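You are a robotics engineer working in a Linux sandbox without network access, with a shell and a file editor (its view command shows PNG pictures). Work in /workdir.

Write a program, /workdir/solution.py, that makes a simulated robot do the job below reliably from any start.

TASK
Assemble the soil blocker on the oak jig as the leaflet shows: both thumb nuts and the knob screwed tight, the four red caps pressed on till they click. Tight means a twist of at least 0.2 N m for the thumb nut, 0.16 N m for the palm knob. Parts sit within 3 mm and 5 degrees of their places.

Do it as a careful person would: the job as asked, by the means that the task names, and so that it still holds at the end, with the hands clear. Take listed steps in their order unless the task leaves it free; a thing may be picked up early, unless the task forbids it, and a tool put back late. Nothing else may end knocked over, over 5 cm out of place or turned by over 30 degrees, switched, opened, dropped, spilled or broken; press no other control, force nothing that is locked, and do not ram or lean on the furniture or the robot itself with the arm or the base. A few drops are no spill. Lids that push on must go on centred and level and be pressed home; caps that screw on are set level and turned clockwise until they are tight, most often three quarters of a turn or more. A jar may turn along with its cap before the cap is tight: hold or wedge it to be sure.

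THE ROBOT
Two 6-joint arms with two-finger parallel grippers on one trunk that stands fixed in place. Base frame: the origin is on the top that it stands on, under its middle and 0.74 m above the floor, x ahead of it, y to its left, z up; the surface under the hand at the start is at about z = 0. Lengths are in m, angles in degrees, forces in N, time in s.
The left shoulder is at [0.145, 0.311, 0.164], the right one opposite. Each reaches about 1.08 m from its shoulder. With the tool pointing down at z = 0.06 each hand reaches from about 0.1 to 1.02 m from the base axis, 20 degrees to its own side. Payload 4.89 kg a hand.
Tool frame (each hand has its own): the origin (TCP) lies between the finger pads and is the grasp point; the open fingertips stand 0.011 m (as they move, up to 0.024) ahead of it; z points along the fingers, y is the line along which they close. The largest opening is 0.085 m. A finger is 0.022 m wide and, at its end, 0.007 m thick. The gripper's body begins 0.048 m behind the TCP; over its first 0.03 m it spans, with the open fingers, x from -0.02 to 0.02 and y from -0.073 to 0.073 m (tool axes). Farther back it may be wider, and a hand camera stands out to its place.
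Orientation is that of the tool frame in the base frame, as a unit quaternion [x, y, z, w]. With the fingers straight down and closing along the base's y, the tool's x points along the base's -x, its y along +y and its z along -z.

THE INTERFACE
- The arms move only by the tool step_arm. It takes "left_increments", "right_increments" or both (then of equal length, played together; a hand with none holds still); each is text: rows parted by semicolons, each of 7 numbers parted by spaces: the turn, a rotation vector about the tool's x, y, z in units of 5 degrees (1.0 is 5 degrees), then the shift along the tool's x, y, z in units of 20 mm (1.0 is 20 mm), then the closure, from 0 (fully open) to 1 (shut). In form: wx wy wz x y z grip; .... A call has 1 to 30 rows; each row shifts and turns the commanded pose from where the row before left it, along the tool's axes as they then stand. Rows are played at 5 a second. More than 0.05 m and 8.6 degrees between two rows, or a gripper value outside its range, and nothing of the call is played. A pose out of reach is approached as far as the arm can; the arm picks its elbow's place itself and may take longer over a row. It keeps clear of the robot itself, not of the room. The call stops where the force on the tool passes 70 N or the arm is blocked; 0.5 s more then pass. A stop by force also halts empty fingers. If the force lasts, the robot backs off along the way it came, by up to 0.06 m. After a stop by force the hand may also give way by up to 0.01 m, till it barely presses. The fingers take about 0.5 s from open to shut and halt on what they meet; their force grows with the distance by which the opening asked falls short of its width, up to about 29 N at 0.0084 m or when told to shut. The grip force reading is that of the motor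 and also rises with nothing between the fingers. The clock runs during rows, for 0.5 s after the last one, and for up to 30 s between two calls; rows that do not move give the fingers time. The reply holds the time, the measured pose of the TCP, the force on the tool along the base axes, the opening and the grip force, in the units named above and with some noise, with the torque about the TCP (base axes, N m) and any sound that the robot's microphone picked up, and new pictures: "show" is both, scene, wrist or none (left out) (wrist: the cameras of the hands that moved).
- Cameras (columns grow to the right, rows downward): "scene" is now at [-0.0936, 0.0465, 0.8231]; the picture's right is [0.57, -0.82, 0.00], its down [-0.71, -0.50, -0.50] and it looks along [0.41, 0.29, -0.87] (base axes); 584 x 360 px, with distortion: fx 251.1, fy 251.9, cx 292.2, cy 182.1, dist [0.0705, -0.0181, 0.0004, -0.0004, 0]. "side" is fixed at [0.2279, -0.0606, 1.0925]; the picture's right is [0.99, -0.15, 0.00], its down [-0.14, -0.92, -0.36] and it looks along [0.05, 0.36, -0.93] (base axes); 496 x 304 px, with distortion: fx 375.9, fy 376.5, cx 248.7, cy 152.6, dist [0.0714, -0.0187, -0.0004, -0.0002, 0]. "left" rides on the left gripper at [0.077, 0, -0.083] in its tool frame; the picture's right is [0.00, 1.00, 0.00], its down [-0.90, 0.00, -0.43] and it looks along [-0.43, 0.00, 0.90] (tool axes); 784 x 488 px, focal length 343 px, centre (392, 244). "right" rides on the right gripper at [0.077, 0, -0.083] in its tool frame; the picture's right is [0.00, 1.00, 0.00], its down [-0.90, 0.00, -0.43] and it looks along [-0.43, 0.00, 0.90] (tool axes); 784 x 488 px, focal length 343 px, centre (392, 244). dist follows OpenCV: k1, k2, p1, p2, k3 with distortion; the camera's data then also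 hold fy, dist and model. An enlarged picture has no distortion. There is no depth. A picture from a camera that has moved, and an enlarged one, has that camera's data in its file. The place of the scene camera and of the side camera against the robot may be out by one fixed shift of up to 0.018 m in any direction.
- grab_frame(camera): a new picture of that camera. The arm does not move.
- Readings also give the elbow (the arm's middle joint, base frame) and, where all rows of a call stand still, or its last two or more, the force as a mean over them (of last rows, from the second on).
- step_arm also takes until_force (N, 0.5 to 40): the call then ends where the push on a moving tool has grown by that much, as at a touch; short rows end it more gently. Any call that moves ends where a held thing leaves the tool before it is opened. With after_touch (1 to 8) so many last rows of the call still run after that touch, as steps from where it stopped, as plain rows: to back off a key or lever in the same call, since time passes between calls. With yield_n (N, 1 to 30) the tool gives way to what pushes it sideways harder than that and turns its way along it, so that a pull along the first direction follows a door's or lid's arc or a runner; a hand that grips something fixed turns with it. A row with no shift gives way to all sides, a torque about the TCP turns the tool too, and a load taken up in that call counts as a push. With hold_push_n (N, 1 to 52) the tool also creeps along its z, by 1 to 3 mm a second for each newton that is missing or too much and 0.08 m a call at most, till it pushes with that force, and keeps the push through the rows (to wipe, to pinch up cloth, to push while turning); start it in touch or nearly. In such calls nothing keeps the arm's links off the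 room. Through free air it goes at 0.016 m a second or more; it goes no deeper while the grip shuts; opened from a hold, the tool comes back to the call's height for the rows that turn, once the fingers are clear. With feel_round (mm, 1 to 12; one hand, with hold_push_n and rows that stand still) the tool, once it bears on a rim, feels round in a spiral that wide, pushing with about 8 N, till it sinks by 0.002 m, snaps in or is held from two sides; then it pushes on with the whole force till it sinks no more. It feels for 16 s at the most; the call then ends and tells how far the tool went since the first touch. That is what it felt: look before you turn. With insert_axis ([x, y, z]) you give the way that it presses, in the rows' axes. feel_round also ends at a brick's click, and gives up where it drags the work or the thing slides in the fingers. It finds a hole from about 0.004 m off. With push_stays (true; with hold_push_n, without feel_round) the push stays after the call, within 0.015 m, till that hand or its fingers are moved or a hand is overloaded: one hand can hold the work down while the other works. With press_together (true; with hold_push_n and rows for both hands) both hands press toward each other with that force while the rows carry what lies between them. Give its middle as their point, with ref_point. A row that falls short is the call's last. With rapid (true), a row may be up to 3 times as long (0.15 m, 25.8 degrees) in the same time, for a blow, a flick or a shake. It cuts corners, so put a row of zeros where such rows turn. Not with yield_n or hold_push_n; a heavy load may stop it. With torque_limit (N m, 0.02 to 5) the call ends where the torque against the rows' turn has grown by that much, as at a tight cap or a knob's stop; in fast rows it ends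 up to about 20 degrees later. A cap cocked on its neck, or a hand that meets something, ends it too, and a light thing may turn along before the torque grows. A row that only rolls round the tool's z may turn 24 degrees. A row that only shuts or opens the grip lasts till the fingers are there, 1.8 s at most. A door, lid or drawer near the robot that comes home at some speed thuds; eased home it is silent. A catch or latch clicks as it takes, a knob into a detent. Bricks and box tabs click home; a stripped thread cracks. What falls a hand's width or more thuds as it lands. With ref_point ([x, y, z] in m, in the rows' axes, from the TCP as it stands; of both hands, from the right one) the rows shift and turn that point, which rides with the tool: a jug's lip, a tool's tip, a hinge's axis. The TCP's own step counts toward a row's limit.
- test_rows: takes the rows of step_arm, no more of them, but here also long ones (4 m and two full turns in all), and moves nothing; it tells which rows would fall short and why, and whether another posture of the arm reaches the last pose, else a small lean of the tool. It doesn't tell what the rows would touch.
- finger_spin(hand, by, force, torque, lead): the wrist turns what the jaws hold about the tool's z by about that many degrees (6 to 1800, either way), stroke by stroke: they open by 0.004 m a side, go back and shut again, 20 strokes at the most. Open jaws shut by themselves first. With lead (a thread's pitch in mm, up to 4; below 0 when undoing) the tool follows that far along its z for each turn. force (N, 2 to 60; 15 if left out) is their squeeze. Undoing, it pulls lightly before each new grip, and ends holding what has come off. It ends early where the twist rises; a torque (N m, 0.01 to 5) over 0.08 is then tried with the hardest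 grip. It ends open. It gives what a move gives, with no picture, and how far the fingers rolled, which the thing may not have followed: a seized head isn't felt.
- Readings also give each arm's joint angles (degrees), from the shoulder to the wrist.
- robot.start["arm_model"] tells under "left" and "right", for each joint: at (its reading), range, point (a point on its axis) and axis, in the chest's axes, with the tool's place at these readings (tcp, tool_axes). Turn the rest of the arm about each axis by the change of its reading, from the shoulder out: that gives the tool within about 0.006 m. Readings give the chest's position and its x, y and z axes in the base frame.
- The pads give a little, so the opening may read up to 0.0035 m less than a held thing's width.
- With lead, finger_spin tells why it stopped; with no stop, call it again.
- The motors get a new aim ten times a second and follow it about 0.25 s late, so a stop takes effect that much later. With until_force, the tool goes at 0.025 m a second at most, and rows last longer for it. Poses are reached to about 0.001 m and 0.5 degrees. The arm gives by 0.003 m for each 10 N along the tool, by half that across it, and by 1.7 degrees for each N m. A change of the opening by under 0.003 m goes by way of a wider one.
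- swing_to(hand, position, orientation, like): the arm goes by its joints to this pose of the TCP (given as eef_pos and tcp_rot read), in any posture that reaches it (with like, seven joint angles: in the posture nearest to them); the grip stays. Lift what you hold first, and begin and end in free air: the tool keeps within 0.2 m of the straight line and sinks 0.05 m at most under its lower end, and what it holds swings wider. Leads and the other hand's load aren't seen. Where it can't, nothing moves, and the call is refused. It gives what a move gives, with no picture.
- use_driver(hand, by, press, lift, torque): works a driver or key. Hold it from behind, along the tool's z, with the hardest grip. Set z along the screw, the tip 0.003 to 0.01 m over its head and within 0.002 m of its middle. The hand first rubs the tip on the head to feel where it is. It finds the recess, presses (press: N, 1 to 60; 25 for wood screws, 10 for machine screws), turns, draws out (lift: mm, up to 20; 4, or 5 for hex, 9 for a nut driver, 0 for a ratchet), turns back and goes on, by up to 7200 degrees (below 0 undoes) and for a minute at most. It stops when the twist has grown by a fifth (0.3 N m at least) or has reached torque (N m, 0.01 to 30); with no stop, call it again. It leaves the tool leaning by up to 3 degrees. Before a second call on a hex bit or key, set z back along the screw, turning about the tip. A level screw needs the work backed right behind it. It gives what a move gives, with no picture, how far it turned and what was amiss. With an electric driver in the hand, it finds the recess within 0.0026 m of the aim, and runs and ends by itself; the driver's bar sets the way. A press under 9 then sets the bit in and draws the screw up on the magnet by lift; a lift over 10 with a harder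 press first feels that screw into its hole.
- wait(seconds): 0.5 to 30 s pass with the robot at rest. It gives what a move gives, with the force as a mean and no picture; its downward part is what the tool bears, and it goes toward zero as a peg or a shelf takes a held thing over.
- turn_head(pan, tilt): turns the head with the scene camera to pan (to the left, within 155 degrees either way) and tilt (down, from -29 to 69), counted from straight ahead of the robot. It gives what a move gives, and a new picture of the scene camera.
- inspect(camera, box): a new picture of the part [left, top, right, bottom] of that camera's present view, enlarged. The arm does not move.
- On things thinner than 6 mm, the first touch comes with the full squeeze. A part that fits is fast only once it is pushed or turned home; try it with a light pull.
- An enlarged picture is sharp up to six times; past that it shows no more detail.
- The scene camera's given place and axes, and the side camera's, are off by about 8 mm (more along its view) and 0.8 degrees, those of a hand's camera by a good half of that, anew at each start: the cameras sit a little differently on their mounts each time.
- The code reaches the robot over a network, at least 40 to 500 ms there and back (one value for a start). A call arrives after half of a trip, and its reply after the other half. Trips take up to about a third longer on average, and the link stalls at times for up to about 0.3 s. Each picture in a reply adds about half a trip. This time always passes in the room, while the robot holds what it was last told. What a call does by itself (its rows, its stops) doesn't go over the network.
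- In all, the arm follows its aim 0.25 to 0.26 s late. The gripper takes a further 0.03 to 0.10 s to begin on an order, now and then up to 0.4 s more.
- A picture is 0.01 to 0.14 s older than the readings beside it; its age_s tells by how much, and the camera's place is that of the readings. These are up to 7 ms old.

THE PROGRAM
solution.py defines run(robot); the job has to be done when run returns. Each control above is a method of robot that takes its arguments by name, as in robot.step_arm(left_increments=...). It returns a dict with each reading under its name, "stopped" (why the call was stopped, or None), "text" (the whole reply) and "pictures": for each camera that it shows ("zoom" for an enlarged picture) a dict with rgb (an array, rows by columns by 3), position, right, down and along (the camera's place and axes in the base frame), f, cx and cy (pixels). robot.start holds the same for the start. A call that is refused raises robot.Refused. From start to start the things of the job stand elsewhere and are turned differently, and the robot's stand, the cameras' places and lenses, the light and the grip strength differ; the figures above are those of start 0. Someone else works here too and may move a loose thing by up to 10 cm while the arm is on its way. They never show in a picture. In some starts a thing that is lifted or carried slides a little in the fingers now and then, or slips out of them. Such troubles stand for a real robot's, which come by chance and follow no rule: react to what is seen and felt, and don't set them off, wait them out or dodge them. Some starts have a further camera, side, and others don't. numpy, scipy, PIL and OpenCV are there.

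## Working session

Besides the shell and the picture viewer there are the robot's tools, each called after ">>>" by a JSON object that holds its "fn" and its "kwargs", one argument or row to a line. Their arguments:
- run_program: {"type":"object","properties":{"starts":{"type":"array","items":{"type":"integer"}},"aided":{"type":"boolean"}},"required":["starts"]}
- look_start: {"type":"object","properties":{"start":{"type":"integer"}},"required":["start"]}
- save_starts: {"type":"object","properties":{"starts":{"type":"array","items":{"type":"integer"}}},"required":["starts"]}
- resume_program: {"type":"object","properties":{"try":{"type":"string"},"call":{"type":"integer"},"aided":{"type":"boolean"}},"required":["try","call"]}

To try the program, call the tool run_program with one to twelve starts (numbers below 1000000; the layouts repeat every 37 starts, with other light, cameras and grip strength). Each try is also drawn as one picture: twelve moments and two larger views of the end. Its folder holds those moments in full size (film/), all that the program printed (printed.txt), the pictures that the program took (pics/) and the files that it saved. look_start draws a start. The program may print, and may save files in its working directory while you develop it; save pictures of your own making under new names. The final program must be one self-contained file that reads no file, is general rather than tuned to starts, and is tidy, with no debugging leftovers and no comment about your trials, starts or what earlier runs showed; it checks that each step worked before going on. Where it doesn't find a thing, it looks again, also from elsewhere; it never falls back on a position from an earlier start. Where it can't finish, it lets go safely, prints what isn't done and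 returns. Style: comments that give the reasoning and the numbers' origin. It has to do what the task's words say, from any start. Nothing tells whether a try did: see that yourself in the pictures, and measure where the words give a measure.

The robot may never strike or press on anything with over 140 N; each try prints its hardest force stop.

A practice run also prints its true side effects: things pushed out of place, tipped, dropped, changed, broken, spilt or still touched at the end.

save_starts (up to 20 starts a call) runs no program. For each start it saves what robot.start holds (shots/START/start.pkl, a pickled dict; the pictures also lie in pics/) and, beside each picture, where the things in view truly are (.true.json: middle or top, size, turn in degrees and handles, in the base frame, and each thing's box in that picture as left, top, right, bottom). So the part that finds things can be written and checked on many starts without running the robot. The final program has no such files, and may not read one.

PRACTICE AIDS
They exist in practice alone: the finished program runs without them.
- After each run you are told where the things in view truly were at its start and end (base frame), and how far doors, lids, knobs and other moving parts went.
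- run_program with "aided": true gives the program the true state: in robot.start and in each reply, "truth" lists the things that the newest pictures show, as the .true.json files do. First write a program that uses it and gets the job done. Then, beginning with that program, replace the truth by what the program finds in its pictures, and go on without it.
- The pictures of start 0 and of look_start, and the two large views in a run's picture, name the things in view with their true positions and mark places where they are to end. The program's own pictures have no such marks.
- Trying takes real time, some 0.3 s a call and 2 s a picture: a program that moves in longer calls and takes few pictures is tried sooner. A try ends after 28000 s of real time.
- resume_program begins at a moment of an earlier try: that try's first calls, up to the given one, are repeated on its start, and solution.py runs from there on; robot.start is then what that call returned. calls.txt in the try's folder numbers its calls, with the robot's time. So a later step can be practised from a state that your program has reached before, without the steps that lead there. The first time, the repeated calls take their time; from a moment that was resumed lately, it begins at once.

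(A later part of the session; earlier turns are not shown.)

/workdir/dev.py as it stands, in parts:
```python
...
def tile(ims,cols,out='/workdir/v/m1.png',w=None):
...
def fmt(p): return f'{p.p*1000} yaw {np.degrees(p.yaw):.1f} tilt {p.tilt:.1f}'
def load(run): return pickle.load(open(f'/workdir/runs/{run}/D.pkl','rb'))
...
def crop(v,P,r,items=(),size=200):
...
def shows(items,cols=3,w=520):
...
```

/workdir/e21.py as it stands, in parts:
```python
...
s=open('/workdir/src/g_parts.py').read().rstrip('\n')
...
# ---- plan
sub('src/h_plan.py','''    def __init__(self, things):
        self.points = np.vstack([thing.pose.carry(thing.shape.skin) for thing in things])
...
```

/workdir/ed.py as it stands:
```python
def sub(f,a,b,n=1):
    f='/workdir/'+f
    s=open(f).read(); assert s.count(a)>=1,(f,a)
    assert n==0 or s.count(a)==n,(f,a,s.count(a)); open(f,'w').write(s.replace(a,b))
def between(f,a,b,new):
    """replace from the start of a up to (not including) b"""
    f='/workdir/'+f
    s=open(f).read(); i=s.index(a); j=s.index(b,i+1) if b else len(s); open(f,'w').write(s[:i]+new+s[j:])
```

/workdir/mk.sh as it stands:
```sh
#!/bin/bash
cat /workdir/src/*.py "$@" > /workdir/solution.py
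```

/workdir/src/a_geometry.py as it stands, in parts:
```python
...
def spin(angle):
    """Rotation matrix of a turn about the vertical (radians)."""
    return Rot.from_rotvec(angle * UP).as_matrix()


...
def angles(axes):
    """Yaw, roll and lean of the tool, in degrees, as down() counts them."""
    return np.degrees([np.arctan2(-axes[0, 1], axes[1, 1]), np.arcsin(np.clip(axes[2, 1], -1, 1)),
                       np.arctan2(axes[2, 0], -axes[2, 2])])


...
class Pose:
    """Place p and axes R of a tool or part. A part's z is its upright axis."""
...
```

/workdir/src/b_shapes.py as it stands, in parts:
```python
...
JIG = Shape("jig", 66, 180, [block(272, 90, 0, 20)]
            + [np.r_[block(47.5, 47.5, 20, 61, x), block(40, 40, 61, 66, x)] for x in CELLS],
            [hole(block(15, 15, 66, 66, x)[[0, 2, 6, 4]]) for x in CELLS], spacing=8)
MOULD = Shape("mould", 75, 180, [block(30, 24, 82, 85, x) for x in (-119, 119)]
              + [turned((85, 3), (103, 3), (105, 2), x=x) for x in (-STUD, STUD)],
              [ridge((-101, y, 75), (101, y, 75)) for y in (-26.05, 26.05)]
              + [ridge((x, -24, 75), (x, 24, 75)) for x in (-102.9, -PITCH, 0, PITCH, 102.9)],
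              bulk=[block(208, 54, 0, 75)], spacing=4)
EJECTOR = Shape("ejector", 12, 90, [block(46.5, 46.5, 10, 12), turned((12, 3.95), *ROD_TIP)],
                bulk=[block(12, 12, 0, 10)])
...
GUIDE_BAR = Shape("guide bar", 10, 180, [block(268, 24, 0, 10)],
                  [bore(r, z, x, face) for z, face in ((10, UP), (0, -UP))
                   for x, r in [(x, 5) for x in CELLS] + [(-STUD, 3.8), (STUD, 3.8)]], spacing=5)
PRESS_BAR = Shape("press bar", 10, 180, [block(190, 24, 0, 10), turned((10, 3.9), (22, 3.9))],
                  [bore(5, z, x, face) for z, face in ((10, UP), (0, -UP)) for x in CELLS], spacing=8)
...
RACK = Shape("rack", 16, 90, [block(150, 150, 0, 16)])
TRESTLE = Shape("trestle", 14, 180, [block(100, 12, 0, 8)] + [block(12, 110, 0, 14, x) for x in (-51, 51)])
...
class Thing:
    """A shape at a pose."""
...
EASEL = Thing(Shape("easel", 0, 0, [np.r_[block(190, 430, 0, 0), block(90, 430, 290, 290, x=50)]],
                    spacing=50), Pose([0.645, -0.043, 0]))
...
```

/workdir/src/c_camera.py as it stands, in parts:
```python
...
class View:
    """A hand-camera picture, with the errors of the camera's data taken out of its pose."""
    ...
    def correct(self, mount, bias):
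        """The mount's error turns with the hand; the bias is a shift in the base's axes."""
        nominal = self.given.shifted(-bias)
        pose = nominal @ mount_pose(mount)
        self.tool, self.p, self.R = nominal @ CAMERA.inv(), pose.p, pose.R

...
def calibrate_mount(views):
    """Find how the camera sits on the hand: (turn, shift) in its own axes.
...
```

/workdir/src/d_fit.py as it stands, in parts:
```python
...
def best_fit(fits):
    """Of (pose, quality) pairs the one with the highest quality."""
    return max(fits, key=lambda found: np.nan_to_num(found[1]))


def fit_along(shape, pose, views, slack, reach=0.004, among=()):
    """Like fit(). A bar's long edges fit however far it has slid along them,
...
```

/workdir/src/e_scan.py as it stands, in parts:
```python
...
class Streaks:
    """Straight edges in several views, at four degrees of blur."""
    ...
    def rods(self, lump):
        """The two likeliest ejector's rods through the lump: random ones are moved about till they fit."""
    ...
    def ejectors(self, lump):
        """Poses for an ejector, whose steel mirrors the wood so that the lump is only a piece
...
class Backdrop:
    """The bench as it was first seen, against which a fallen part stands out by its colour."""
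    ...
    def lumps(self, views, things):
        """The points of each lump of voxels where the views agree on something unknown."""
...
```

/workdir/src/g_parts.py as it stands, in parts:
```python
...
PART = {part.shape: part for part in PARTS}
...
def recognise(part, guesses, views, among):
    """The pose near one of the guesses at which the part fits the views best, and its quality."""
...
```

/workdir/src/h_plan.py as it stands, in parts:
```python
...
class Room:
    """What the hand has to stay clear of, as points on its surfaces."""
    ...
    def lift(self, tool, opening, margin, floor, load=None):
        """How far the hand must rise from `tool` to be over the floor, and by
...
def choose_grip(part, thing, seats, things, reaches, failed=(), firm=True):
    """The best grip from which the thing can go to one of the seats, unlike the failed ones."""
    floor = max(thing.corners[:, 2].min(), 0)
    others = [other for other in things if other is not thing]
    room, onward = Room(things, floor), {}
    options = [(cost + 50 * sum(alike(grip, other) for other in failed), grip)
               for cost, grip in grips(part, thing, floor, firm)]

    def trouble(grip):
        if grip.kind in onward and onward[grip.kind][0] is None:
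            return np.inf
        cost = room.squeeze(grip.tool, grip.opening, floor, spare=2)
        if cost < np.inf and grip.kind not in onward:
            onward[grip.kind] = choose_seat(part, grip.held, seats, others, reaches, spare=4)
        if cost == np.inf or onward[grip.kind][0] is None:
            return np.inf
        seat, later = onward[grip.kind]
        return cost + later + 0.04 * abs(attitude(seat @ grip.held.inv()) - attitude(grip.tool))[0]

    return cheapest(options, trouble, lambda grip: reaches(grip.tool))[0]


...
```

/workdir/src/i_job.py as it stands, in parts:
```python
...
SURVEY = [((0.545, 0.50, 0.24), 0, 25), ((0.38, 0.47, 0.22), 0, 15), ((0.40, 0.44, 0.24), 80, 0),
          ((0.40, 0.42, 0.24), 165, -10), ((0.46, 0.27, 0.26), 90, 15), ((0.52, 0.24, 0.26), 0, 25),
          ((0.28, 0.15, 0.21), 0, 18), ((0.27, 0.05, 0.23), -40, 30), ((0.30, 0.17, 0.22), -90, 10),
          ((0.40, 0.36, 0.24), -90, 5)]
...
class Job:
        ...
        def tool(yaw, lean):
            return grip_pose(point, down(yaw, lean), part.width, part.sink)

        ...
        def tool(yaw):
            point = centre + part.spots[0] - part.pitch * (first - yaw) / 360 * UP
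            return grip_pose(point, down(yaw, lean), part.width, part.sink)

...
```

```bash
cd /workdir && cat > t50.py <<'EOF'
from dev import *
D='/workdir/runs/051_start30/pics/'
def pic(n):
    d=json.load(open(D+n+'.json')); d['rgb']=cv2.imread(D+n+'.png')[...,::-1]; return d
if not os.path.exists('s30.pkl'):
    V=[View(pic(f'{n:03d}_left'),0.085,np.zeros(6),np.zeros(3)) for n in (3,6,8,11,13,16,18,21,23,26)]
    m=calibrate_mount(V); out=[]
    for ns in ((105,110,114,119,123),(166,171,175,179,184),(244,248,252,257,261),(366,370,374,378,383),(431,436,440,444,448),(502,506,510,514,518)):
        W=[View(pic(f'{n:03d}_left'),0.03,m,np.zeros(3)) for n in ns]
        lump=np.array([[0.455-0.015*t,0.39+0.09*t,0.026] for t in np.linspace(0,1,50)])
        e,q=recognise(PART[EJECTOR],list(Streaks(W).ejectors(lump)),W,[])
        b,qb=best_fit(fit_along(PRESS_BAR,Pose([0.437+dx,0.524,0.014],spin(np.radians(y))),W,(5,5,1,1,1,5),0.008) for y in (-87,-82,-78) for dx in (0,-0.006))
        print(fmt(e),q,'|',fmt(b),qb,flush=True); out.append(((e.p,e.R),(b.p,b.R)))
    pickle.dump(out,open('s30.pkl','wb'))
def T(shape,x,y,z,yaw): return Thing(shape,Pose(np.array([x,y,z])/1000,spin(np.radians(yaw))))
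part=PART[EJECTOR]
for e,b in pickle.load(open('s30.pkl','rb')):
    ej,bar=Thing(EJECTOR,Pose(*e)),Thing(PRESS_BAR,Pose(*b))
    things=[ej,bar,T(JIG,263,470,0,90),T(MOULD,263,470,20,90),T(GUIDE_BAR,377,521,14,-87),T(TRESTLE,407,522,0,-87),T(RACK,523,277,0,-86)]+[T(EJECTOR,x,y,6,-86) for x,y in ((560,320),(487,234),(566,240))]
    t=time.time(); g=choose_grip(part,ej,[T(EJECTOR,263,547,58,90).pose],things,lambda p:True)
    print(g and (angles(g.tool.R),g.kind,g.spot,g.opening,'shut fingers need lift (mm)',Room([bar]).lift(g.tool,part.width,0,-np.inf)*1000),round(time.time()-t),flush=True)
EOF
timeout 560 python t50.py
```

```text
[455.75 367.21  18.56] yaw 11.0 tilt 75.1 0.5267777168344071 | [436.12 523.68  14.42] yaw -86.9 tilt 0.2 0.8608451657799383
[456.82 357.82  38.67] yaw -0.2 tilt 99.3 0.48080506917119104 | [434.42 523.77  14.23] yaw -85.7 tilt 0.2 0.8860622464334216
[458.61 345.52  49.99] yaw 10.8 tilt 103.3 0.4271945145016489 | [425.24 521.73  14.76] yaw -79.3 tilt 0.3 0.8642391683164863
[456.12 361.02  23.68] yaw 10.1 tilt 85.9 0.6077493813628443 | [426.07 522.02  14.57] yaw -78.7 tilt 0.4 0.8414477780048838
[456.47 364.54  31.45] yaw 10.4 tilt 94.4 0.5805261275852079 | [426.1  522.27  14.52] yaw -78.7 tilt 0.3 0.8739889194265755
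[459.88 342.98  46.18] yaw -62.6 tilt 100.7 0.39741745192909905 | [425.17 522.12  14.32] yaw -78.7 tilt 0.3 0.8676354612299707
(array([-78.98,   1.81, -40.11]), (5, 35, 0, 0.014), (0, 0, 0.063), 0.036, 'shut fingers need lift (mm)', np.float64(2.5689281880380403)) 0
(array([-80.03,  -5.14, -39.34]), (4, 60, 45, 0.014), (0, 0, 0.075), 0.036, 'shut fingers need lift (mm)', np.float64(10.497284349944511)) 0
(array([-79.25,   3.16, -43.36]), (5, 60, 0, 0.014), (0, 0, 0.063), 0.036, 'shut fingers need lift (mm)', np.float64(-19.097952339369375)) 0
(array([-79.93,   0.55, -40.94]), (5, 45, 0, 0.014), (0, 0, 0.063), 0.036, 'shut fingers need lift (mm)', np.float64(3.4200589823971455)) 0
(array([-79.61,   1.62, -34.44]), (4, 60, 0, 0.014), (0, 0, 0.075), 0.036, 'shut fingers need lift (mm)', np.float64(10.765022711521029)) 0
(array([-79.43,   3.27, -40.7 ]), (4, 60, 0, 0.014), (0, 0, 0.075), 0.036, 'shut fingers need lift (mm)', np.float64(-9.642555847684198)) 0
```

```bash
cd /workdir && cat > t51.py <<'EOF'
from dev import *
D='/workdir/runs/051_start30/pics/'
def pic(n):
    d=json.load(open(D+n+'.json')); d['rgb']=cv2.imread(D+n+'.png')[...,::-1]; return d
def T(shape,x,y,z,yaw): return Thing(shape,Pose(np.array([x,y,z])/1000,spin(np.radians(yaw))))
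SV=(3,6,8,11,13,16,18,21,23,26)
if not os.path.exists('m30.pkl'):
    V=[View(pic(f'{n:03d}_left'),0.085,np.zeros(6),np.zeros(3)) for n in SV]
    bias=np.mean([v.tool.p-np.array(s[0]) for v,s in zip(V,SURVEY)],0)
    for v in V: v.correct(np.zeros(6),bias)
    pickle.dump((calibrate_mount(V),bias),open('m30.pkl','wb'))
m,bias=pickle.load(open('m30.pkl','rb'))
def views(ns,o): return [View(pic(f'{n:03d}_left'),o,m,bias) for n in ns]
CASES=[((87,91,96,100),(105,110,114,119,123),.026),((149,153,158,162),(166,171,175,179,184),.036),((226,231,235,239),(244,248,252,257,261),.036),((285,289,293,297),(302,306,310,314,319),.036),((285,289,293,297),(366,370,374,378,383),.036),((415,419,423,427),(431,436,440,444,448),.026),((485,489,494,498),(502,506,510,514,518),.036)]
B=[Pose(*b) for _,b in pickle.load(open('s30.pkl','rb'))]
bar=T(PRESS_BAR,437,524,14,-87)
rest=[T(JIG,263,470,0,90),T(GUIDE_BAR,377,521,14,-87),bar]+[T(EJECTOR,x,y,6,-86) for x,y in ((560,320),(487,234),(566,240))]
back=Backdrop(views(SV,0.085),rest+[T(MOULD,539,512,0,-78),T(EJECTOR,481,314,6,-86)])
things=rest+[T(MOULD,263,470,20,90),EASEL]
if __name__=='__main__':
  print(bias*1000,m)
  ims=[]
  for far,near,o in CASES:
    F,W=views(far,o),views(near,o)
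    L=[l for l in back.lumps(F,things) if np.linalg.norm(l.mean(0)[:2]-[0.45,0.39])<0.06]
    lump=max(L,key=len); W+=[v for v in F if v.shows(lump).mean()>0.7]
    S=Streaks(W); print('lump',len(lump),lump.mean(0)*1000,[(a*1000,b) for a,b in S.rods(lump)])
    e,q=recognise(PART[EJECTOR],list(S.ejectors(lump)),W,things); print('  ',fmt(e),round(q,2),flush=True)
    ims+=[crop(v,np.array([0.447,0.43,0.025]),0.095,[(EJECTOR,e)],size=300) for v in W[:5]]
  tile(ims[:20],5)
EOF
timeout 560 python t51.py
```

```text
[-0.36 -0.29  1.11] [-0.01 -0.   -0.    0.   -0.   -0.01]
lump 645 [452.07 381.85  35.08] [(array([441.57, 439.63,  28.58]), array([-0.19,  0.98,  0.08])), (array([448.32, 456.18,  22.1 ]), array([-0.03,  1.  , -0.07]))]
   [456.69 361.27  22.11] yaw 10.6 tilt 85.9 0.61
lump 453 [451.56 384.72  29.9 ] [(array([441.6 , 439.72,  27.66]), array([-0.19,  0.98,  0.05])), (array([448.08, 454.59,  19.7 ]), array([-0.06,  0.99,  0.1 ]))]
   [456.59 361.25  22.28] yaw 10.7 tilt 86.1 0.64
lump 412 [452.06 385.37  29.91] [(array([442.37, 440.72,  26.47]), array([-0.18,  0.98, -0.07])), (array([440.93, 448.26,  41.17]), array([-0.14,  0.78,  0.61]))]
   [457.66 355.34  31.95] yaw 9.9 tilt 95.7 0.41
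lump 439 [452.41 383.68  29.5 ] [(array([442.76, 439.24,  27.89]), array([ 0.18, -0.98, -0.05])), (array([440.4 , 452.84,  16.2 ]), array([-0.17,  0.96, -0.22]))]
   [456.62 361.17  22.5 ] yaw 9.7 tilt 85.6 0.64
lump 439 [452.41 383.68  29.5 ] [(array([442.73, 439.75,  27.56]), array([-0.18,  0.98,  0.05])), (array([442.4 , 440.75,  13.36]), array([-0.19,  0.98, -0.11]))]
   [456.97 361.32  23.54] yaw 10.2 tilt 85.2 0.62
lump 424 [452.07 389.16  29.46] [(array([442.18, 446.02,  28.25]), array([-0.18,  0.98,  0.09])), (array([441.04, 451.33,  16.29]), array([-0.18,  0.96, -0.2 ]))]
   [456.24 367.82  22.33] yaw 10.0 tilt 85.2 0.66
lump 423 [452.5  388.82  30.93] [(array([441.93, 447.02,  28.18]), array([-0.18,  0.98,  0.01])), (array([441.71, 448.86,  40.67]), array([-0.14,  0.8 ,  0.58]))]
   [456.32 368.43  26.39] yaw 10.1 tilt 86.0 0.6
```

View /workdir/v/m1.png

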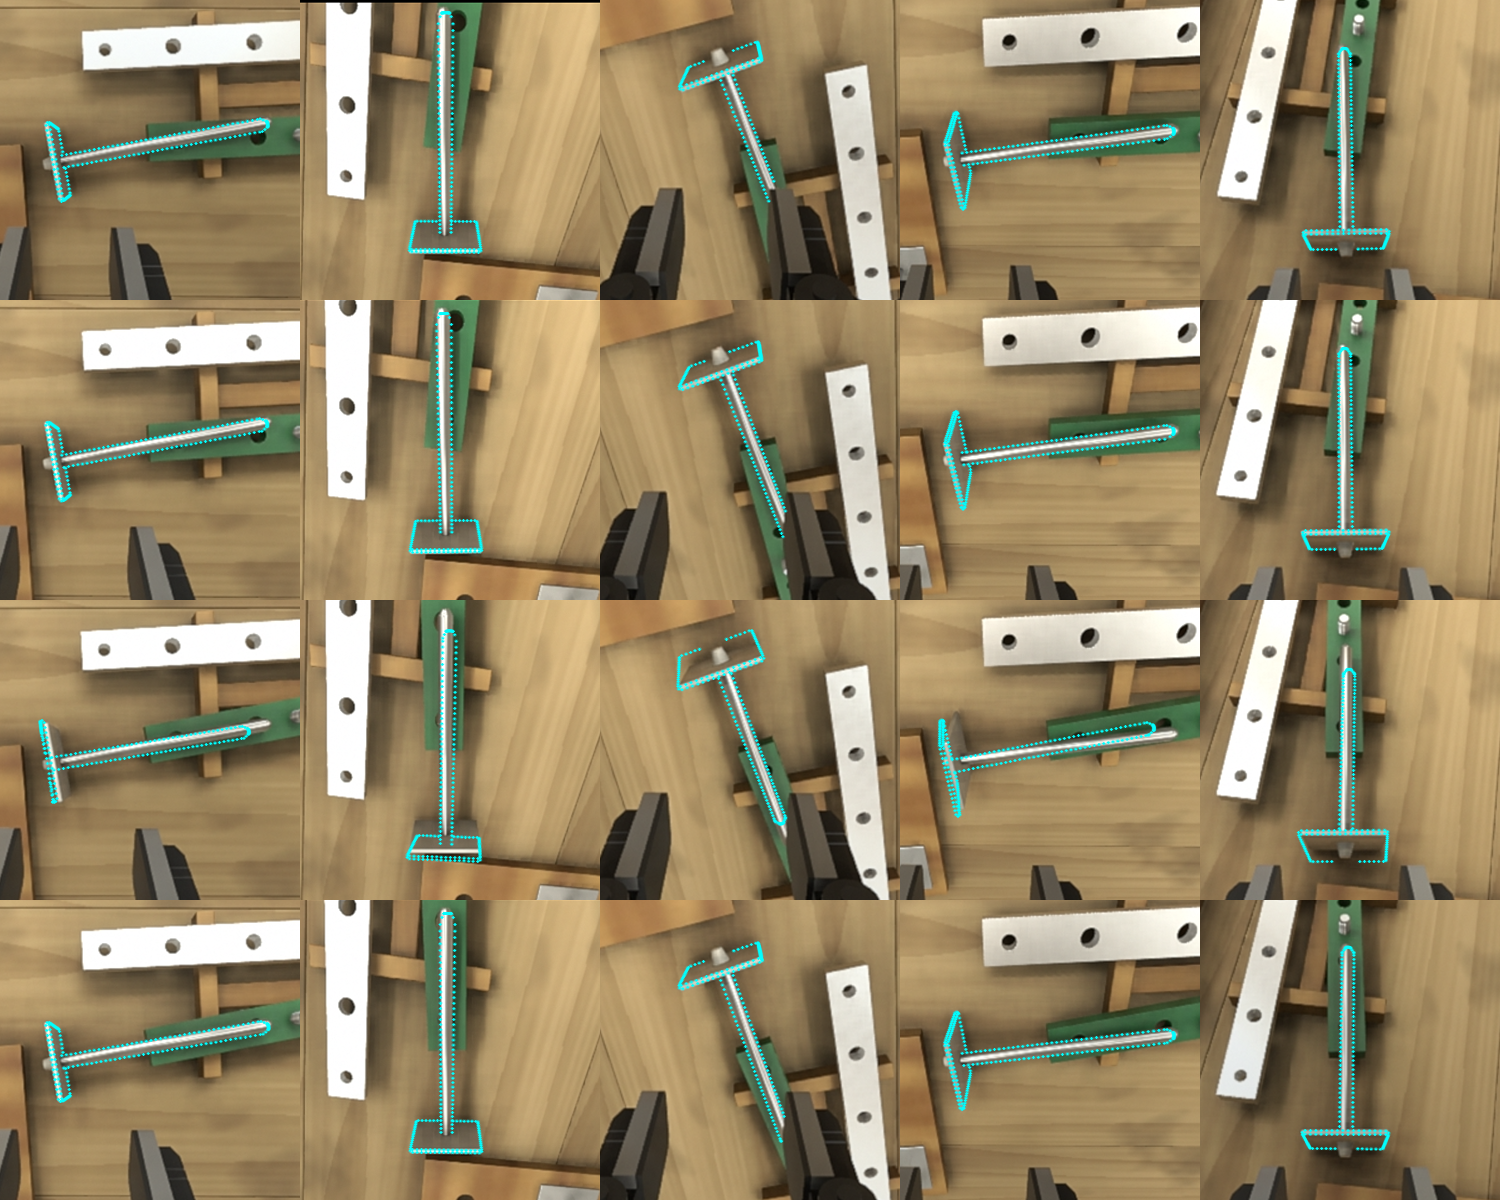

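```bash
cd /workdir && cat > t52.py <<'EOF'
from t51 import *
if not os.path.exists('e30.pkl'):
    out=[]
    for far,near,o in (CASES[0],CASES[3],CASES[5]):
        F,W=views(far,o),views(near,o)
        lump=max([l for l in back.lumps(F,things) if np.linalg.norm(l.mean(0)[:2]-[0.45,0.39])<0.06],key=len); W+=F
        e,q=recognise(PART[EJECTOR],list(Streaks(W).ejectors(lump)),W,things); out.append((e.p,e.R))
    pickle.dump(out,open('e30.pkl','wb'))
part=PART[EJECTOR]
for e,b in zip(pickle.load(open('e30.pkl','rb')),(B[0],B[3],B[4])):
    ej,bar=Thing(EJECTOR,Pose(*e)),Thing(PRESS_BAR,b); failed=[]; print(fmt(ej.pose))
    th=[ej,bar,T(JIG,263,470,0,90),T(MOULD,263,470,20,90),T(GUIDE_BAR,377,521,14,-87),T(TRESTLE,407,522,0,-87),T(RACK,523,277,0,-86)]+[T(EJECTOR,x,y,6,-86) for x,y in ((560,320),(487,234),(566,240))]
    for _ in range(3):
        t=time.time(); g=choose_grip(part,ej,[T(EJECTOR,263,547,58,90).pose],th,lambda p:True,failed); failed.append(g)
        print('   ',angles(g.tool.R),g.kind,g.spot,round(g.opening,3),'shut fingers need lift (mm)',round(Room([bar]).lift(g.tool,part.width,0,-np.inf)*1000,1),round(time.time()-t),flush=True)
EOF
echo before; timeout 280 python t52.py
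python - <<'EOF'
from ed import *
sub('src/h_plan.py','''    room, onward = Room(things, floor), {}
''','''    room, beside, onward = Room(things, floor), Room(others, floor), {}
''')
sub('src/h_plan.py','''        seat, later = onward[grip.kind]
''','''        if beside.lift(grip.tool, part.width, 0.001, -np.inf) > 0:
            cost += 150  # the fingers would shut on a neighbour as well: a last resort
        seat, later = onward[grip.kind]
''')
EOF
echo after; timeout 280 python t52.py
```

```text
before
[456.69 361.27  22.11] yaw 10.6 tilt 85.9
    [-79.43   0.42 -40.95] (5, 45, 0, 0.014) (0, 0, 0.063) 0.036 shut fingers need lift (mm) 6.2 0
    [-79.43   0.42 -25.95] (2, 60, 0, 0.014) (0, 0, 0.099) 0.036 shut fingers need lift (mm) 8.8 1
    [-79.43   0.42 -25.95] (0, 60, 0, 0.014) (0, 0, 0.123) 0.036 shut fingers need lift (mm) 7.5 1
[456.62 361.17  22.5 ] yaw 9.7 tilt 85.6
    [-80.25   0.45 -40.61] (4, 45, 0, 0.014) (0, 0, 0.075) 0.036 shut fingers need lift (mm) 9.9 0
    [-80.25   0.45 -40.61] (6, 45, 0, 0.014) (0, 0, 0.051000000000000004) 0.036 shut fingers need lift (mm) -8.2 1
    [-80.25   0.45 -25.61] (0, 60, 0, 0.014) (0, 0, 0.123) 0.036 shut fingers need lift (mm) 6.4 1
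[456.24 367.82  22.33] yaw 10.0 tilt 85.2
    [-80.02   0.36 -40.16] (5, 45, 0, 0.014) (0, 0, 0.063) 0.036 shut fingers need lift (mm) 10.6 0
    [-80.02   0.36 -25.16] (0, 60, 0, 0.014) (0, 0, 0.123) 0.036 shut fingers need lift (mm) 5.7 1
    [-80.02   0.36 -25.16] (2, 60, 0, 0.014) (0, 0, 0.099) 0.036 shut fingers need lift (mm) 7.4 1
after
[456.69 361.27  22.11] yaw 10.6 tilt 85.9
    [-79.43   0.42 -40.95] (6, 45, 0, 0.014) (0, 0, 0.051000000000000004) 0.036 shut fingers need lift (mm) -6.7 1
    [-79.43   0.42 -40.95] (5, 45, 0, 0.003) (0, 0, 0.063) 0.013 shut fingers need lift (mm) -4.8 2
    [-79.43   0.42 -40.95] (6, 45, 0, 0.014) (0, 0, 0.051000000000000004) 0.013 shut fingers need lift (mm) -6.7 2
[456.62 361.17  22.5 ] yaw 9.7 tilt 85.6
    [-80.25   0.45 -40.61] (6, 45, 0, 0.014) (0, 0, 0.051000000000000004) 0.036 shut fingers need lift (mm) -8.2 1
    [-80.25   0.45 -40.61] (5, 45, 0, 0.003) (0, 0, 0.063) 0.013 shut fingers need lift (mm) -6.8 2
    [-80.25   0.45 -40.61] (6, 45, 0, 0.014) (0, 0, 0.051000000000000004) 0.013 shut fingers need lift (mm) -8.2 2
[456.24 367.82  22.33] yaw 10.0 tilt 85.2
    [-80.02   0.36 -40.16] (6, 45, 0, 0.014) (0, 0, 0.051000000000000004) 0.036 shut fingers need lift (mm) -1.7 1
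    [-80.02   0.36 -40.16] (6, 45, 0, 0.014) (0, 0, 0.051000000000000004) 0.013 shut fingers need lift (mm) -1.7 2
    [-80.02   0.36 -25.16] (4, 60, 0, 0.003) (0, 0, 0.075) 0.013 shut fingers need lift (mm) -1.9 3
```

```bash
cd /workdir && (timeout 560 python t46.py 043_start10,043_start11,043_start13 > n1.txt 2>&1 &  timeout 560 python t46.py 043_start14,043_start17,043_start6 > n2.txt 2>&1; wait); wc -l n1.txt n2.txt; diff o1.txt n1.txt && diff o2.txt n2.txt && echo "normal grips unchanged"; python - <<'EOF'
import cv2, glob, numpy as np, os, json
T=[]
for s in (27,28):
    F=sorted(glob.glob(f'runs/051_start{s}/pics/*.png'),key=lambda f:int(os.path.basename(f).split('_')[0]))
    print(s,' '.join(os.path.basename(f)[:-4].replace('_zoom','z').replace('_left','L') for f in F[60:]))
EOF
```

```text
   3 n1.txt
   3 n2.txt
   6 total
normal grips unchanged
27 540z 701z 710z 715z 721z 731z 732z 744z 749z 753z 762z 763z 776z 782z 787z 798z 799z 809z 814z 821z 825z 830z 834z 838z 846z 851z 857z 868z 869z 870z 871z 872z 882z 890L 895L 905z 909z 913z 917z 921z 925z 926z 927z 928z 937z 943L 948L 956z 957z 967z 973z 978z 991z 992z 1005z 1013z 1018z 1029z 1030z 1043z 1050z 1055z 1068z 1069z 1077z 1084z 1088z 1105z 1106z 1113z 1119z 1128z 1132L 1136L 1140L 1144L 1149z 1153z 1157z 1167z 1172z 1177z 1189z
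28 595z 601z 612z 613z 626z 634z 641z 659z 660z 667z 675z 680z 693z 694z 695z 696z 697z 707z 714L 720L 733z 734z 742z 747z 756z 760L 764L 769L 773L 777z 781z 785z 793z 798z 803z 817z 822z 836z 843z 849z 859z 860z 879z 884z 895z 899L 903L 907L 911L 915z 919z 923z 930z 937z 943z 953z 954z 964z 971z 976z 986z 987z 995z 1003z 1008z 1017z
```

```bash
cd /workdir && cat > h1.py <<'EOF'

SEED = 5; TIGHTEN = False
def DROPS(start): return {'ejector': 0.75}
def LAST(start): return 'ejector'
EOF
cat > h9.py <<'EOF'
_hrun = run
def run(robot):
    _hrun(robot); raise SystemError('practice build: never the fallback')
EOF
./mk.sh trace.py h1.py harness.py h9.py
```

```text
(no output)
```

>>> {"fn": "run_program", "kwargs": {
  "starts": [0,1,2,3,4,7,15,22],
  "aided": true
}}

```text
start 0: the program crashed; ended at 864 s after 592 calls; force stops 0; side effects: none; picture: runs/052_start0/film.png
truly, at the start (base frame, m): four-cell mould middle [0.494, 0.533, 0.053], turned -89.0 degrees; guide bar middle [0.354, 0.464, 0.019], turned -85.0 degrees; press bar middle [0.414, 0.468, 0.025], turned -85.0 degrees; ejector middle [0.529, 0.319, 0.077], turned -100.0 degrees; spring middle [0.328, 0.198, 0.041], turned 81.0 degrees; ejector middle [0.608, 0.305, 0.077], turned -100.0 degrees; spring middle [0.318, 0.135, 0.041], turned 81.0 degrees; ejector middle [0.515, 0.24, 0.077], turned -100.0 degrees; spring middle [0.384, 0.189, 0.041], turned 81.0 degrees; ejector middle [0.594, 0.226, 0.077], turned -100.0 degrees; spring middle [0.374, 0.126, 0.041], turned 81.0 degrees; push cap middle [0.215, 0.216, 0.016], turned 81.0 degrees; push cap middle [0.205, 0.152, 0.016], turned 81.0 degrees; push cap middle [0.271, 0.207, 0.016], turned 81.0 degrees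; push cap middle [0.261, 0.143, 0.016], turned 81.0 degrees; thumb nut middle [0.159, 0.224, 0.015], turned 81.0 degrees
truly, at the end (base frame, m): four-cell mould middle [0.262, 0.471, 0.073], turned -90.0 degrees; guide bar middle [0.354, 0.464, 0.019], turned -85.0 degrees; press bar middle [0.414, 0.468, 0.025], turned -85.0 degrees; ejector middle [0.263, 0.497, 0.129], turned -90.0 degrees; spring middle [0.328, 0.198, 0.041], turned 81.0 degrees; ejector middle [0.261, 0.445, 0.129], turned -91.0 degrees; spring middle [0.318, 0.135, 0.041], turned 81.0 degrees; ejector middle [0.262, 0.548, 0.129], turned 179.0 degrees; spring middle [0.384, 0.189, 0.041], turned 81.0 degrees; ejector middle [0.263, 0.394, 0.129], turned -90.0 degrees; spring middle [0.374, 0.126, 0.041], turned 81.0 degrees; push cap middle [0.215, 0.216, 0.016], turned 81.0 degrees; push cap middle [0.205, 0.152, 0.016], turned 81.0 degrees; push cap middle [0.271, 0.207, 0.016], turned 81.0 degrees; push cap middle [0.261, 0.143, 0.016], turned 81.0 degrees; thumb nut middle [0.159, 0.224, 0.015], turned 81.0 degrees
ejector 2: it slipped from the fingers
ejector 3: it slipped from the fingers
ejector 3: it has slid in the fingers
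ejector 4: it slipped from the fingers
not done: 1 x guide bar
not done: 2 x thumb nut
not done: 4 x spring
not done: 1 x press bar
not done: 4 x cap
not done: 1 x knob
Traceback (most recent call last):
  File "solution.py", line 2168, in run
    _hrun(robot); raise SystemError('practice build: never the fallback')
                  ^^^^^^^^^^^^^^^^^^^^^^^^^^^^^^^^^^^^^^^^^^^^^^^^^^^^^^^
SystemError: practice build: never the fallback

start 1: the program crashed; ended at 527 s after 335 calls; force stops 0; side effects: none; picture: runs/052_start1/film.png
truly, at the start (base frame, m): four-cell mould middle [0.511, 0.509, 0.053], turned -95.0 degrees; guide bar middle [0.371, 0.505, 0.019], turned -88.0 degrees; press bar middle [0.431, 0.507, 0.025], turned -88.0 degrees; ejector middle [0.469, 0.303, 0.077], turned -85.0 degrees; spring middle [0.33, 0.191, 0.041], turned 89.0 degrees; ejector middle [0.548, 0.311, 0.077], turned -85.0 degrees; spring middle [0.329, 0.127, 0.041], turned 89.0 degrees; ejector middle [0.476, 0.223, 0.077], turned -85.0 degrees; spring middle [0.387, 0.19, 0.041], turned 89.0 degrees; ejector middle [0.556, 0.231, 0.077], turned -85.0 degrees; spring middle [0.386, 0.126, 0.041], turned 89.0 degrees; push cap middle [0.216, 0.192, 0.016], turned 89.0 degrees; push cap middle [0.215, 0.128, 0.016], turned 89.0 degrees; push cap middle [0.273, 0.192, 0.016], turned 89.0 degrees; push cap middle [0.272, 0.128, 0.016], turned 89.0 degrees; thumb nut middle [0.159, 0.193, 0.015], turned 89.0 degrees
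truly, at the end (base frame, m): four-cell mould middle [0.263, 0.47, 0.073], turned -90.0 degrees; guide bar middle [0.371, 0.505, 0.019], turned -88.0 degrees; press bar middle [0.431, 0.507, 0.025], turned -88.0 degrees; ejector middle [0.263, 0.547, 0.129], turned -90.0 degrees; spring middle [0.33, 0.191, 0.041], turned 89.0 degrees; ejector middle [0.263, 0.444, 0.129], turned 0.0 degrees; spring middle [0.329, 0.127, 0.041], turned 89.0 degrees; ejector middle [0.263, 0.495, 0.129], turned -90.0 degrees; spring middle [0.387, 0.19, 0.041], turned 89.0 degrees; ejector middle [0.263, 0.393, 0.129], turned -90.0 degrees; spring middle [0.386, 0.126, 0.041], turned 89.0 degrees; push cap middle [0.216, 0.192, 0.016], turned 89.0 degrees; push cap middle [0.215, 0.128, 0.016], turned 89.0 degrees; push cap middle [0.273, 0.192, 0.016], turned 89.0 degrees; push cap middle [0.272, 0.128, 0.016], turned 89.0 degrees; thumb nut middle [0.159, 0.193, 0.015], turned 89.0 degrees
ejector 1: it slipped from the fingers
ejector 3: it slipped from the fingers
not done: 1 x guide bar
not done: 2 x thumb nut
not done: 4 x spring
not done: 1 x press bar
not done: 4 x cap
not done: 1 x knob
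Traceback (most recent call last):
  File "solution.py", line 2168, in run
    _hrun(robot); raise SystemError('practice build: never the fallback')
                  ^^^^^^^^^^^^^^^^^^^^^^^^^^^^^^^^^^^^^^^^^^^^^^^^^^^^^^^
SystemError: practice build: never the fallback

start 2: the program crashed; ended at 1453 s after 1738 calls; force stops 0; side effects: none; picture: runs/052_start2/film.png
truly, at the start (base frame, m): four-cell mould middle [0.515, 0.513, 0.053], turned -95.0 degrees; guide bar middle [0.37, 0.515, 0.019], turned -96.0 degrees; press bar middle [0.43, 0.508, 0.025], turned -96.0 degrees; ejector middle [0.492, 0.311, 0.077], turned -90.0 degrees; spring middle [0.334, 0.176, 0.041], turned 71.0 degrees; ejector middle [0.572, 0.31, 0.077], turned -90.0 degrees; spring middle [0.313, 0.116, 0.041], turned 71.0 degrees; ejector middle [0.491, 0.231, 0.077], turned -90.0 degrees; spring middle [0.387, 0.157, 0.041], turned 71.0 degrees; ejector middle [0.571, 0.23, 0.077], turned -90.0 degrees; spring middle [0.367, 0.097, 0.041], turned 71.0 degrees; push cap middle [0.226, 0.213, 0.016], turned 71.0 degrees; push cap middle [0.205, 0.153, 0.016], turned 71.0 degrees; push cap middle [0.28, 0.195, 0.016], turned 71.0 degrees; push cap middle [0.259, 0.134, 0.016], turned 71.0 degrees; thumb nut middle [0.172, 0.232, 0.015], turned 71.0 degrees
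truly, at the end (base frame, m): four-cell mould middle [0.263, 0.47, 0.073], turned -90.0 degrees; guide bar middle [0.364, 0.516, 0.019], turned -87.0 degrees; press bar middle [0.43, 0.508, 0.025], turned -96.0 degrees; ejector middle [0.264, 0.496, 0.129], turned -90.0 degrees; spring middle [0.334, 0.176, 0.041], turned 71.0 degrees; ejector middle [0.263, 0.444, 0.129], turned -90.0 degrees; spring middle [0.313, 0.116, 0.041], turned 71.0 degrees; ejector middle [0.264, 0.547, 0.129], turned -90.0 degrees; spring middle [0.387, 0.157, 0.041], turned 71.0 degrees; ejector middle [0.263, 0.393, 0.129], turned -180.0 degrees; spring middle [0.367, 0.097, 0.041], turned 71.0 degrees; push cap middle [0.226, 0.213, 0.016], turned 71.0 degrees; push cap middle [0.205, 0.153, 0.016], turned 71.0 degrees; push cap middle [0.28, 0.195, 0.016], turned 71.0 degrees; push cap middle [0.259, 0.134, 0.016], turned 71.0 degrees; thumb nut middle [0.172, 0.232, 0.015], turned 71.0 degrees
ejector 1: it slipped from the fingers
ejector 2: it slipped from the fingers
ejector 4: it slipped from the fingers
not done: 1 x guide bar
not done: 2 x thumb nut
not done: 4 x spring
not done: 1 x press bar
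not done: 4 x cap
not done: 1 x knob
Traceback (most recent call last):
  File "solution.py", line 2168, in run
    _hrun(robot); raise SystemError('practice build: never the fallback')
                  ^^^^^^^^^^^^^^^^^^^^^^^^^^^^^^^^^^^^^^^^^^^^^^^^^^^^^^^
SystemError: practice build: never the fallback

start 3: the program crashed; ended at 1463 s after 2050 calls; force stops 0; side effects: none; picture: runs/052_start3/film.png
truly, at the start (base frame, m): four-cell mould middle [0.53, 0.526, 0.053], turned -106.0 degrees; guide bar middle [0.365, 0.478, 0.019], turned -88.0 degrees; press bar middle [0.425, 0.48, 0.025], turned -88.0 degrees; ejector middle [0.469, 0.312, 0.077], turned -94.0 degrees; spring middle [0.308, 0.233, 0.041], turned 100.0 degrees; ejector middle [0.549, 0.306, 0.077], turned -94.0 degrees; spring middle [0.319, 0.17, 0.041], turned 100.0 degrees; ejector middle [0.463, 0.232, 0.077], turned -94.0 degrees; spring middle [0.364, 0.242, 0.041], turned 100.0 degrees; ejector middle [0.543, 0.226, 0.077], turned -94.0 degrees; spring middle [0.375, 0.179, 0.041], turned 100.0 degrees; push cap middle [0.196, 0.213, 0.016], turned 100.0 degrees; push cap middle [0.207, 0.15, 0.016], turned 100.0 degrees; push cap middle [0.252, 0.223, 0.016], turned 100.0 degrees; push cap middle [0.263, 0.16, 0.016], turned 100.0 degrees; thumb nut middle [0.139, 0.204, 0.015], turned 100.0 degrees
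truly, at the end (base frame, m): four-cell mould middle [0.262, 0.47, 0.073], turned -90.0 degrees; guide bar middle [0.368, 0.48, 0.019], turned -95.0 degrees; press bar middle [0.424, 0.48, 0.025], turned -88.0 degrees; ejector middle [0.262, 0.547, 0.129], turned 0.0 degrees; spring middle [0.308, 0.233, 0.041], turned 100.0 degrees; ejector middle [0.261, 0.496, 0.129], turned -90.0 degrees; spring middle [0.319, 0.17, 0.041], turned 100.0 degrees; ejector middle [0.328, 0.391, 0.014], turned 94.0 degrees; spring middle [0.364, 0.242, 0.041], turned 100.0 degrees; ejector middle [0.262, 0.444, 0.129], turned -90.0 degrees; spring middle [0.375, 0.179, 0.041], turned 100.0 degrees; push cap middle [0.196, 0.213, 0.016], turned 100.0 degrees; push cap middle [0.207, 0.15, 0.016], turned 100.0 degrees; push cap middle [0.252, 0.223, 0.016], turned 100.0 degrees; push cap middle [0.263, 0.16, 0.016], turned 100.0 degrees; thumb nut middle [0.139, 0.204, 0.015], turned 100.0 degrees
ejector 1: it slipped from the fingers
ejector 2: it slipped from the fingers
ejector 3: it slipped from the fingers
ejector 3: it lies where the hand cannot take it
ejector 4: it lies where the hand cannot take it
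ejector 4: it lies where the hand cannot take it
ejector 4: it lies where the hand cannot take it
ejector 4: it lies where the hand cannot take it
gave up ejector 3
not done: 1 x guide bar
not done: 2 x thumb nut
not done: 4 x spring
not done: 1 x press bar
not done: 4 x cap
not done: 1 x knob
Traceback (most recent call last):
  File "solution.py", line 2168, in run
    _hrun(robot); raise SystemError('practice build: never the fallback')
                  ^^^^^^^^^^^^^^^^^^^^^^^^^^^^^^^^^^^^^^^^^^^^^^^^^^^^^^^
SystemError: practice build: never the fallback

start 4: the program crashed; ended at 1207 s after 913 calls; force stops 0; side effects: none; picture: runs/052_start4/film.png
truly, at the start (base frame, m): four-cell mould middle [0.55, 0.504, 0.053], turned -91.0 degrees; guide bar middle [0.392, 0.53, 0.019], turned -81.0 degrees; press bar middle [0.452, 0.539, 0.025], turned -81.0 degrees; ejector middle [0.477, 0.314, 0.077], turned -90.0 degrees; spring middle [0.28, 0.202, 0.041], turned 112.0 degrees; ejector middle [0.557, 0.315, 0.077], turned -90.0 degrees; spring middle [0.303, 0.143, 0.041], turned 112.0 degrees; ejector middle [0.478, 0.234, 0.077], turned -90.0 degrees; spring middle [0.333, 0.223, 0.041], turned 112.0 degrees; ejector middle [0.558, 0.235, 0.077], turned -90.0 degrees; spring middle [0.356, 0.164, 0.041], turned 112.0 degrees; push cap middle [0.174, 0.16, 0.016], turned 112.0 degrees; push cap middle [0.198, 0.101, 0.016], turned 112.0 degrees; push cap middle [0.227, 0.181, 0.016], turned 112.0 degrees; push cap middle [0.25, 0.122, 0.016], turned 112.0 degrees; thumb nut middle [0.121, 0.139, 0.015], turned 112.0 degrees
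truly, at the end (base frame, m): four-cell mould middle [0.264, 0.471, 0.073], turned -90.0 degrees; guide bar middle [0.396, 0.53, 0.019], turned -82.0 degrees; press bar middle [0.452, 0.54, 0.025], turned -80.0 degrees; ejector middle [0.263, 0.547, 0.129], turned 90.0 degrees; spring middle [0.28, 0.202, 0.041], turned 112.0 degrees; ejector middle [0.264, 0.446, 0.129], turned 180.0 degrees; spring middle [0.303, 0.143, 0.041], turned 112.0 degrees; ejector middle [0.265, 0.497, 0.129], turned 0.0 degrees; spring middle [0.333, 0.223, 0.041], turned 112.0 degrees; ejector middle [0.264, 0.393, 0.129], turned -91.0 degrees; spring middle [0.356, 0.164, 0.041], turned 112.0 degrees; push cap middle [0.174, 0.16, 0.016], turned 112.0 degrees; push cap middle [0.198, 0.101, 0.016], turned 112.0 degrees; push cap middle [0.227, 0.181, 0.016], turned 112.0 degrees; push cap middle [0.25, 0.122, 0.016], turned 112.0 degrees; thumb nut middle [0.121, 0.139, 0.015], turned 112.0 degrees
ejector 1: it slipped from the fingers
ejector 1: it does not go onto its seat
ejector 2: it slipped from the fingers
ejector 2: it does not go onto its seat
ejector 2: it is not on its seat
ejector 2: the fingers did not get round it
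gave up ejector 1
ejector 3: it slipped from the fingers
not done: 1 x guide bar
not done: 2 x thumb nut
not done: 4 x spring
not done: 1 x press bar
not done: 4 x cap
not done: 1 x knob
Traceback (most recent call last):
  File "solution.py", line 2168, in run
    _hrun(robot); raise SystemError('practice build: never the fallback')
                  ^^^^^^^^^^^^^^^^^^^^^^^^^^^^^^^^^^^^^^^^^^^^^^^^^^^^^^^
SystemError: practice build: never the fallback

start 7: the program crashed; ended at 1027 s after 734 calls; force stops 0; side effects: none; picture: runs/052_start7/film.png
truly, at the start (base frame, m): four-cell mould middle [0.536, 0.516, 0.053], turned -106.0 degrees; guide bar middle [0.363, 0.47, 0.019], turned -90.0 degrees; press bar middle [0.423, 0.47, 0.025], turned -90.0 degrees; ejector middle [0.469, 0.312, 0.077], turned -93.0 degrees; spring middle [0.294, 0.198, 0.041], turned 80.0 degrees; ejector middle [0.549, 0.308, 0.077], turned -93.0 degrees; spring middle [0.283, 0.135, 0.041], turned 80.0 degrees; ejector middle [0.464, 0.233, 0.077], turned -93.0 degrees; spring middle [0.35, 0.188, 0.041], turned 80.0 degrees; ejector middle [0.544, 0.228, 0.077], turned -93.0 degrees; spring middle [0.339, 0.125, 0.041], turned 80.0 degrees; push cap middle [0.181, 0.218, 0.016], turned 80.0 degrees; push cap middle [0.17, 0.155, 0.016], turned 80.0 degrees; push cap middle [0.238, 0.208, 0.016], turned 80.0 degrees; push cap middle [0.226, 0.145, 0.016], turned 80.0 degrees; thumb nut middle [0.125, 0.228, 0.015], turned 80.0 degrees
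truly, at the end (base frame, m): four-cell mould middle [0.262, 0.471, 0.073], turned -90.0 degrees; guide bar middle [0.417, 0.476, 0.019], turned -79.0 degrees; press bar middle [0.442, 0.473, 0.025], turned -79.0 degrees; ejector middle [0.263, 0.548, 0.129], turned 88.0 degrees; spring middle [0.294, 0.198, 0.041], turned 80.0 degrees; ejector middle [0.264, 0.497, 0.129], turned 179.0 degrees; spring middle [0.283, 0.135, 0.041], turned 80.0 degrees; ejector middle [0.262, 0.395, 0.129], turned -91.0 degrees; spring middle [0.35, 0.188, 0.041], turned 80.0 degrees; ejector middle [0.264, 0.445, 0.129], turned -90.0 degrees; spring middle [0.339, 0.125, 0.041], turned 80.0 degrees; push cap middle [0.181, 0.218, 0.016], turned 80.0 degrees; push cap middle [0.17, 0.155, 0.016], turned 80.0 degrees; push cap middle [0.238, 0.208, 0.016], turned 80.0 degrees; push cap middle [0.226, 0.145, 0.016], turned 80.0 degrees; thumb nut middle [0.125, 0.228, 0.015], turned 80.0 degrees
ejector 1: it slipped from the fingers
ejector 2: it slipped from the fingers
ejector 3: it slipped from the fingers
ejector 4: it slipped from the fingers
ejector 4: it has slid in the fingers
not done: 1 x guide bar
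not done: 2 x thumb nut
not done: 4 x spring
not done: 1 x press bar
not done: 4 x cap
not done: 1 x knob
Traceback (most recent call last):
  File "solution.py", line 2168, in run
    _hrun(robot); raise SystemError('practice build: never the fallback')
                  ^^^^^^^^^^^^^^^^^^^^^^^^^^^^^^^^^^^^^^^^^^^^^^^^^^^^^^^
SystemError: practice build: never the fallback

start 15: the program crashed; ended at 491 s after 463 calls; force stops 0; side effects: none; picture: runs/052_start15/film.png
truly, at the start (base frame, m): four-cell mould middle [0.499, 0.528, 0.053], turned -90.0 degrees; guide bar middle [0.362, 0.502, 0.019], turned -88.0 degrees; press bar middle [0.422, 0.504, 0.025], turned -88.0 degrees; ejector middle [0.486, 0.317, 0.077], turned -96.0 degrees; spring middle [0.3, 0.176, 0.041], turned 71.0 degrees; ejector middle [0.566, 0.308, 0.077], turned -96.0 degrees; spring middle [0.279, 0.116, 0.041], turned 71.0 degrees; ejector middle [0.478, 0.237, 0.077], turned -96.0 degrees; spring middle [0.354, 0.158, 0.041], turned 71.0 degrees; ejector middle [0.557, 0.229, 0.077], turned -96.0 degrees; spring middle [0.333, 0.097, 0.041], turned 71.0 degrees; push cap middle [0.192, 0.214, 0.016], turned 71.0 degrees; push cap middle [0.171, 0.153, 0.016], turned 71.0 degrees; push cap middle [0.246, 0.195, 0.016], turned 71.0 degrees; push cap middle [0.225, 0.134, 0.016], turned 71.0 degrees; thumb nut middle [0.138, 0.232, 0.015], turned 71.0 degrees
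truly, at the end (base frame, m): four-cell mould middle [0.263, 0.471, 0.073], turned -90.0 degrees; guide bar middle [0.362, 0.502, 0.019], turned -88.0 degrees; press bar middle [0.422, 0.504, 0.025], turned -88.0 degrees; ejector middle [0.263, 0.548, 0.129], turned -90.0 degrees; spring middle [0.3, 0.176, 0.041], turned 71.0 degrees; ejector middle [0.262, 0.497, 0.129], turned -179.0 degrees; spring middle [0.279, 0.116, 0.041], turned 71.0 degrees; ejector middle [0.263, 0.445, 0.129], turned -91.0 degrees; spring middle [0.354, 0.158, 0.041], turned 71.0 degrees; ejector middle [0.261, 0.394, 0.129], turned -1.0 degrees; spring middle [0.333, 0.097, 0.041], turned 71.0 degrees; push cap middle [0.192, 0.214, 0.016], turned 71.0 degrees; push cap middle [0.171, 0.153, 0.016], turned 71.0 degrees; push cap middle [0.246, 0.195, 0.016], turned 71.0 degrees; push cap middle [0.225, 0.134, 0.016], turned 71.0 degrees; thumb nut middle [0.138, 0.232, 0.015], turned 71.0 degrees
ejector 3: it slipped from the fingers
ejector 4: it slipped from the fingers
ejector 4: it slipped from the fingers
not done: 1 x guide bar
not done: 2 x thumb nut
not done: 4 x spring
not done: 1 x press bar
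not done: 4 x cap
not done: 1 x knob
Traceback (most recent call last):
  File "solution.py", line 2168, in run
    _hrun(robot); raise SystemError('practice build: never the fallback')
                  ^^^^^^^^^^^^^^^^^^^^^^^^^^^^^^^^^^^^^^^^^^^^^^^^^^^^^^^
SystemError: practice build: never the fallback

start 22: the program crashed; ended at 626 s after 1270 calls; force stops 0; side effects: none; picture: runs/052_start22/film.png
truly, at the start (base frame, m): four-cell mould middle [0.542, 0.523, 0.053], turned -93.0 degrees; guide bar middle [0.376, 0.509, 0.019], turned -106.0 degrees; press bar middle [0.434, 0.492, 0.025], turned -106.0 degrees; ejector middle [0.429, 0.313, 0.077], turned -88.0 degrees; spring middle [0.399, 0.13, 0.041], turned 90.0 degrees; ejector middle [0.509, 0.315, 0.077], turned -88.0 degrees; spring middle [0.399, 0.066, 0.041], turned 90.0 degrees; ejector middle [0.431, 0.233, 0.077], turned -88.0 degrees; spring middle [0.456, 0.13, 0.041], turned 90.0 degrees; ejector middle [0.511, 0.235, 0.077], turned -88.0 degrees; spring middle [0.456, 0.066, 0.041], turned 90.0 degrees; push cap middle [0.285, 0.13, 0.016], turned 90.0 degrees; push cap middle [0.285, 0.066, 0.016], turned 90.0 degrees; push cap middle [0.342, 0.13, 0.016], turned 90.0 degrees; push cap middle [0.342, 0.066, 0.016], turned 90.0 degrees; thumb nut middle [0.228, 0.131, 0.015], turned 90.0 degrees
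truly, at the end (base frame, m): four-cell mould middle [0.263, 0.47, 0.073], turned -90.0 degrees; guide bar middle [0.376, 0.509, 0.019], turned -106.0 degrees; press bar middle [0.434, 0.492, 0.025], turned -106.0 degrees; ejector middle [0.265, 0.548, 0.129], turned -90.0 degrees; spring middle [0.399, 0.13, 0.041], turned 90.0 degrees; ejector middle [0.264, 0.495, 0.129], turned -90.0 degrees; spring middle [0.399, 0.066, 0.041], turned 90.0 degrees; ejector middle [0.264, 0.444, 0.129], turned -90.0 degrees; spring middle [0.456, 0.13, 0.041], turned 90.0 degrees; ejector middle [0.262, 0.393, 0.129], turned -90.0 degrees; spring middle [0.456, 0.066, 0.041], turned 90.0 degrees; push cap middle [0.285, 0.13, 0.016], turned 90.0 degrees; push cap middle [0.285, 0.066, 0.016], turned 90.0 degrees; push cap middle [0.342, 0.13, 0.016], turned 90.0 degrees; push cap middle [0.342, 0.066, 0.016], turned 90.0 degrees; thumb nut middle [0.228, 0.131, 0.015], turned 90.0 degrees
ejector 1: it slipped from the fingers
ejector 2: it slipped from the fingers
ejector 4: it slipped from the fingers
not done: 1 x guide bar
not done: 2 x thumb nut
not done: 4 x spring
not done: 1 x press bar
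not done: 4 x cap
not done: 1 x knob
Traceback (most recent call last):
  File "solution.py", line 2168, in run
    _hrun(robot); raise SystemError('practice build: never the fallback')
                  ^^^^^^^^^^^^^^^^^^^^^^^^^^^^^^^^^^^^^^^^^^^^^^^^^^^^^^^
SystemError: practice build: never the fallback
```

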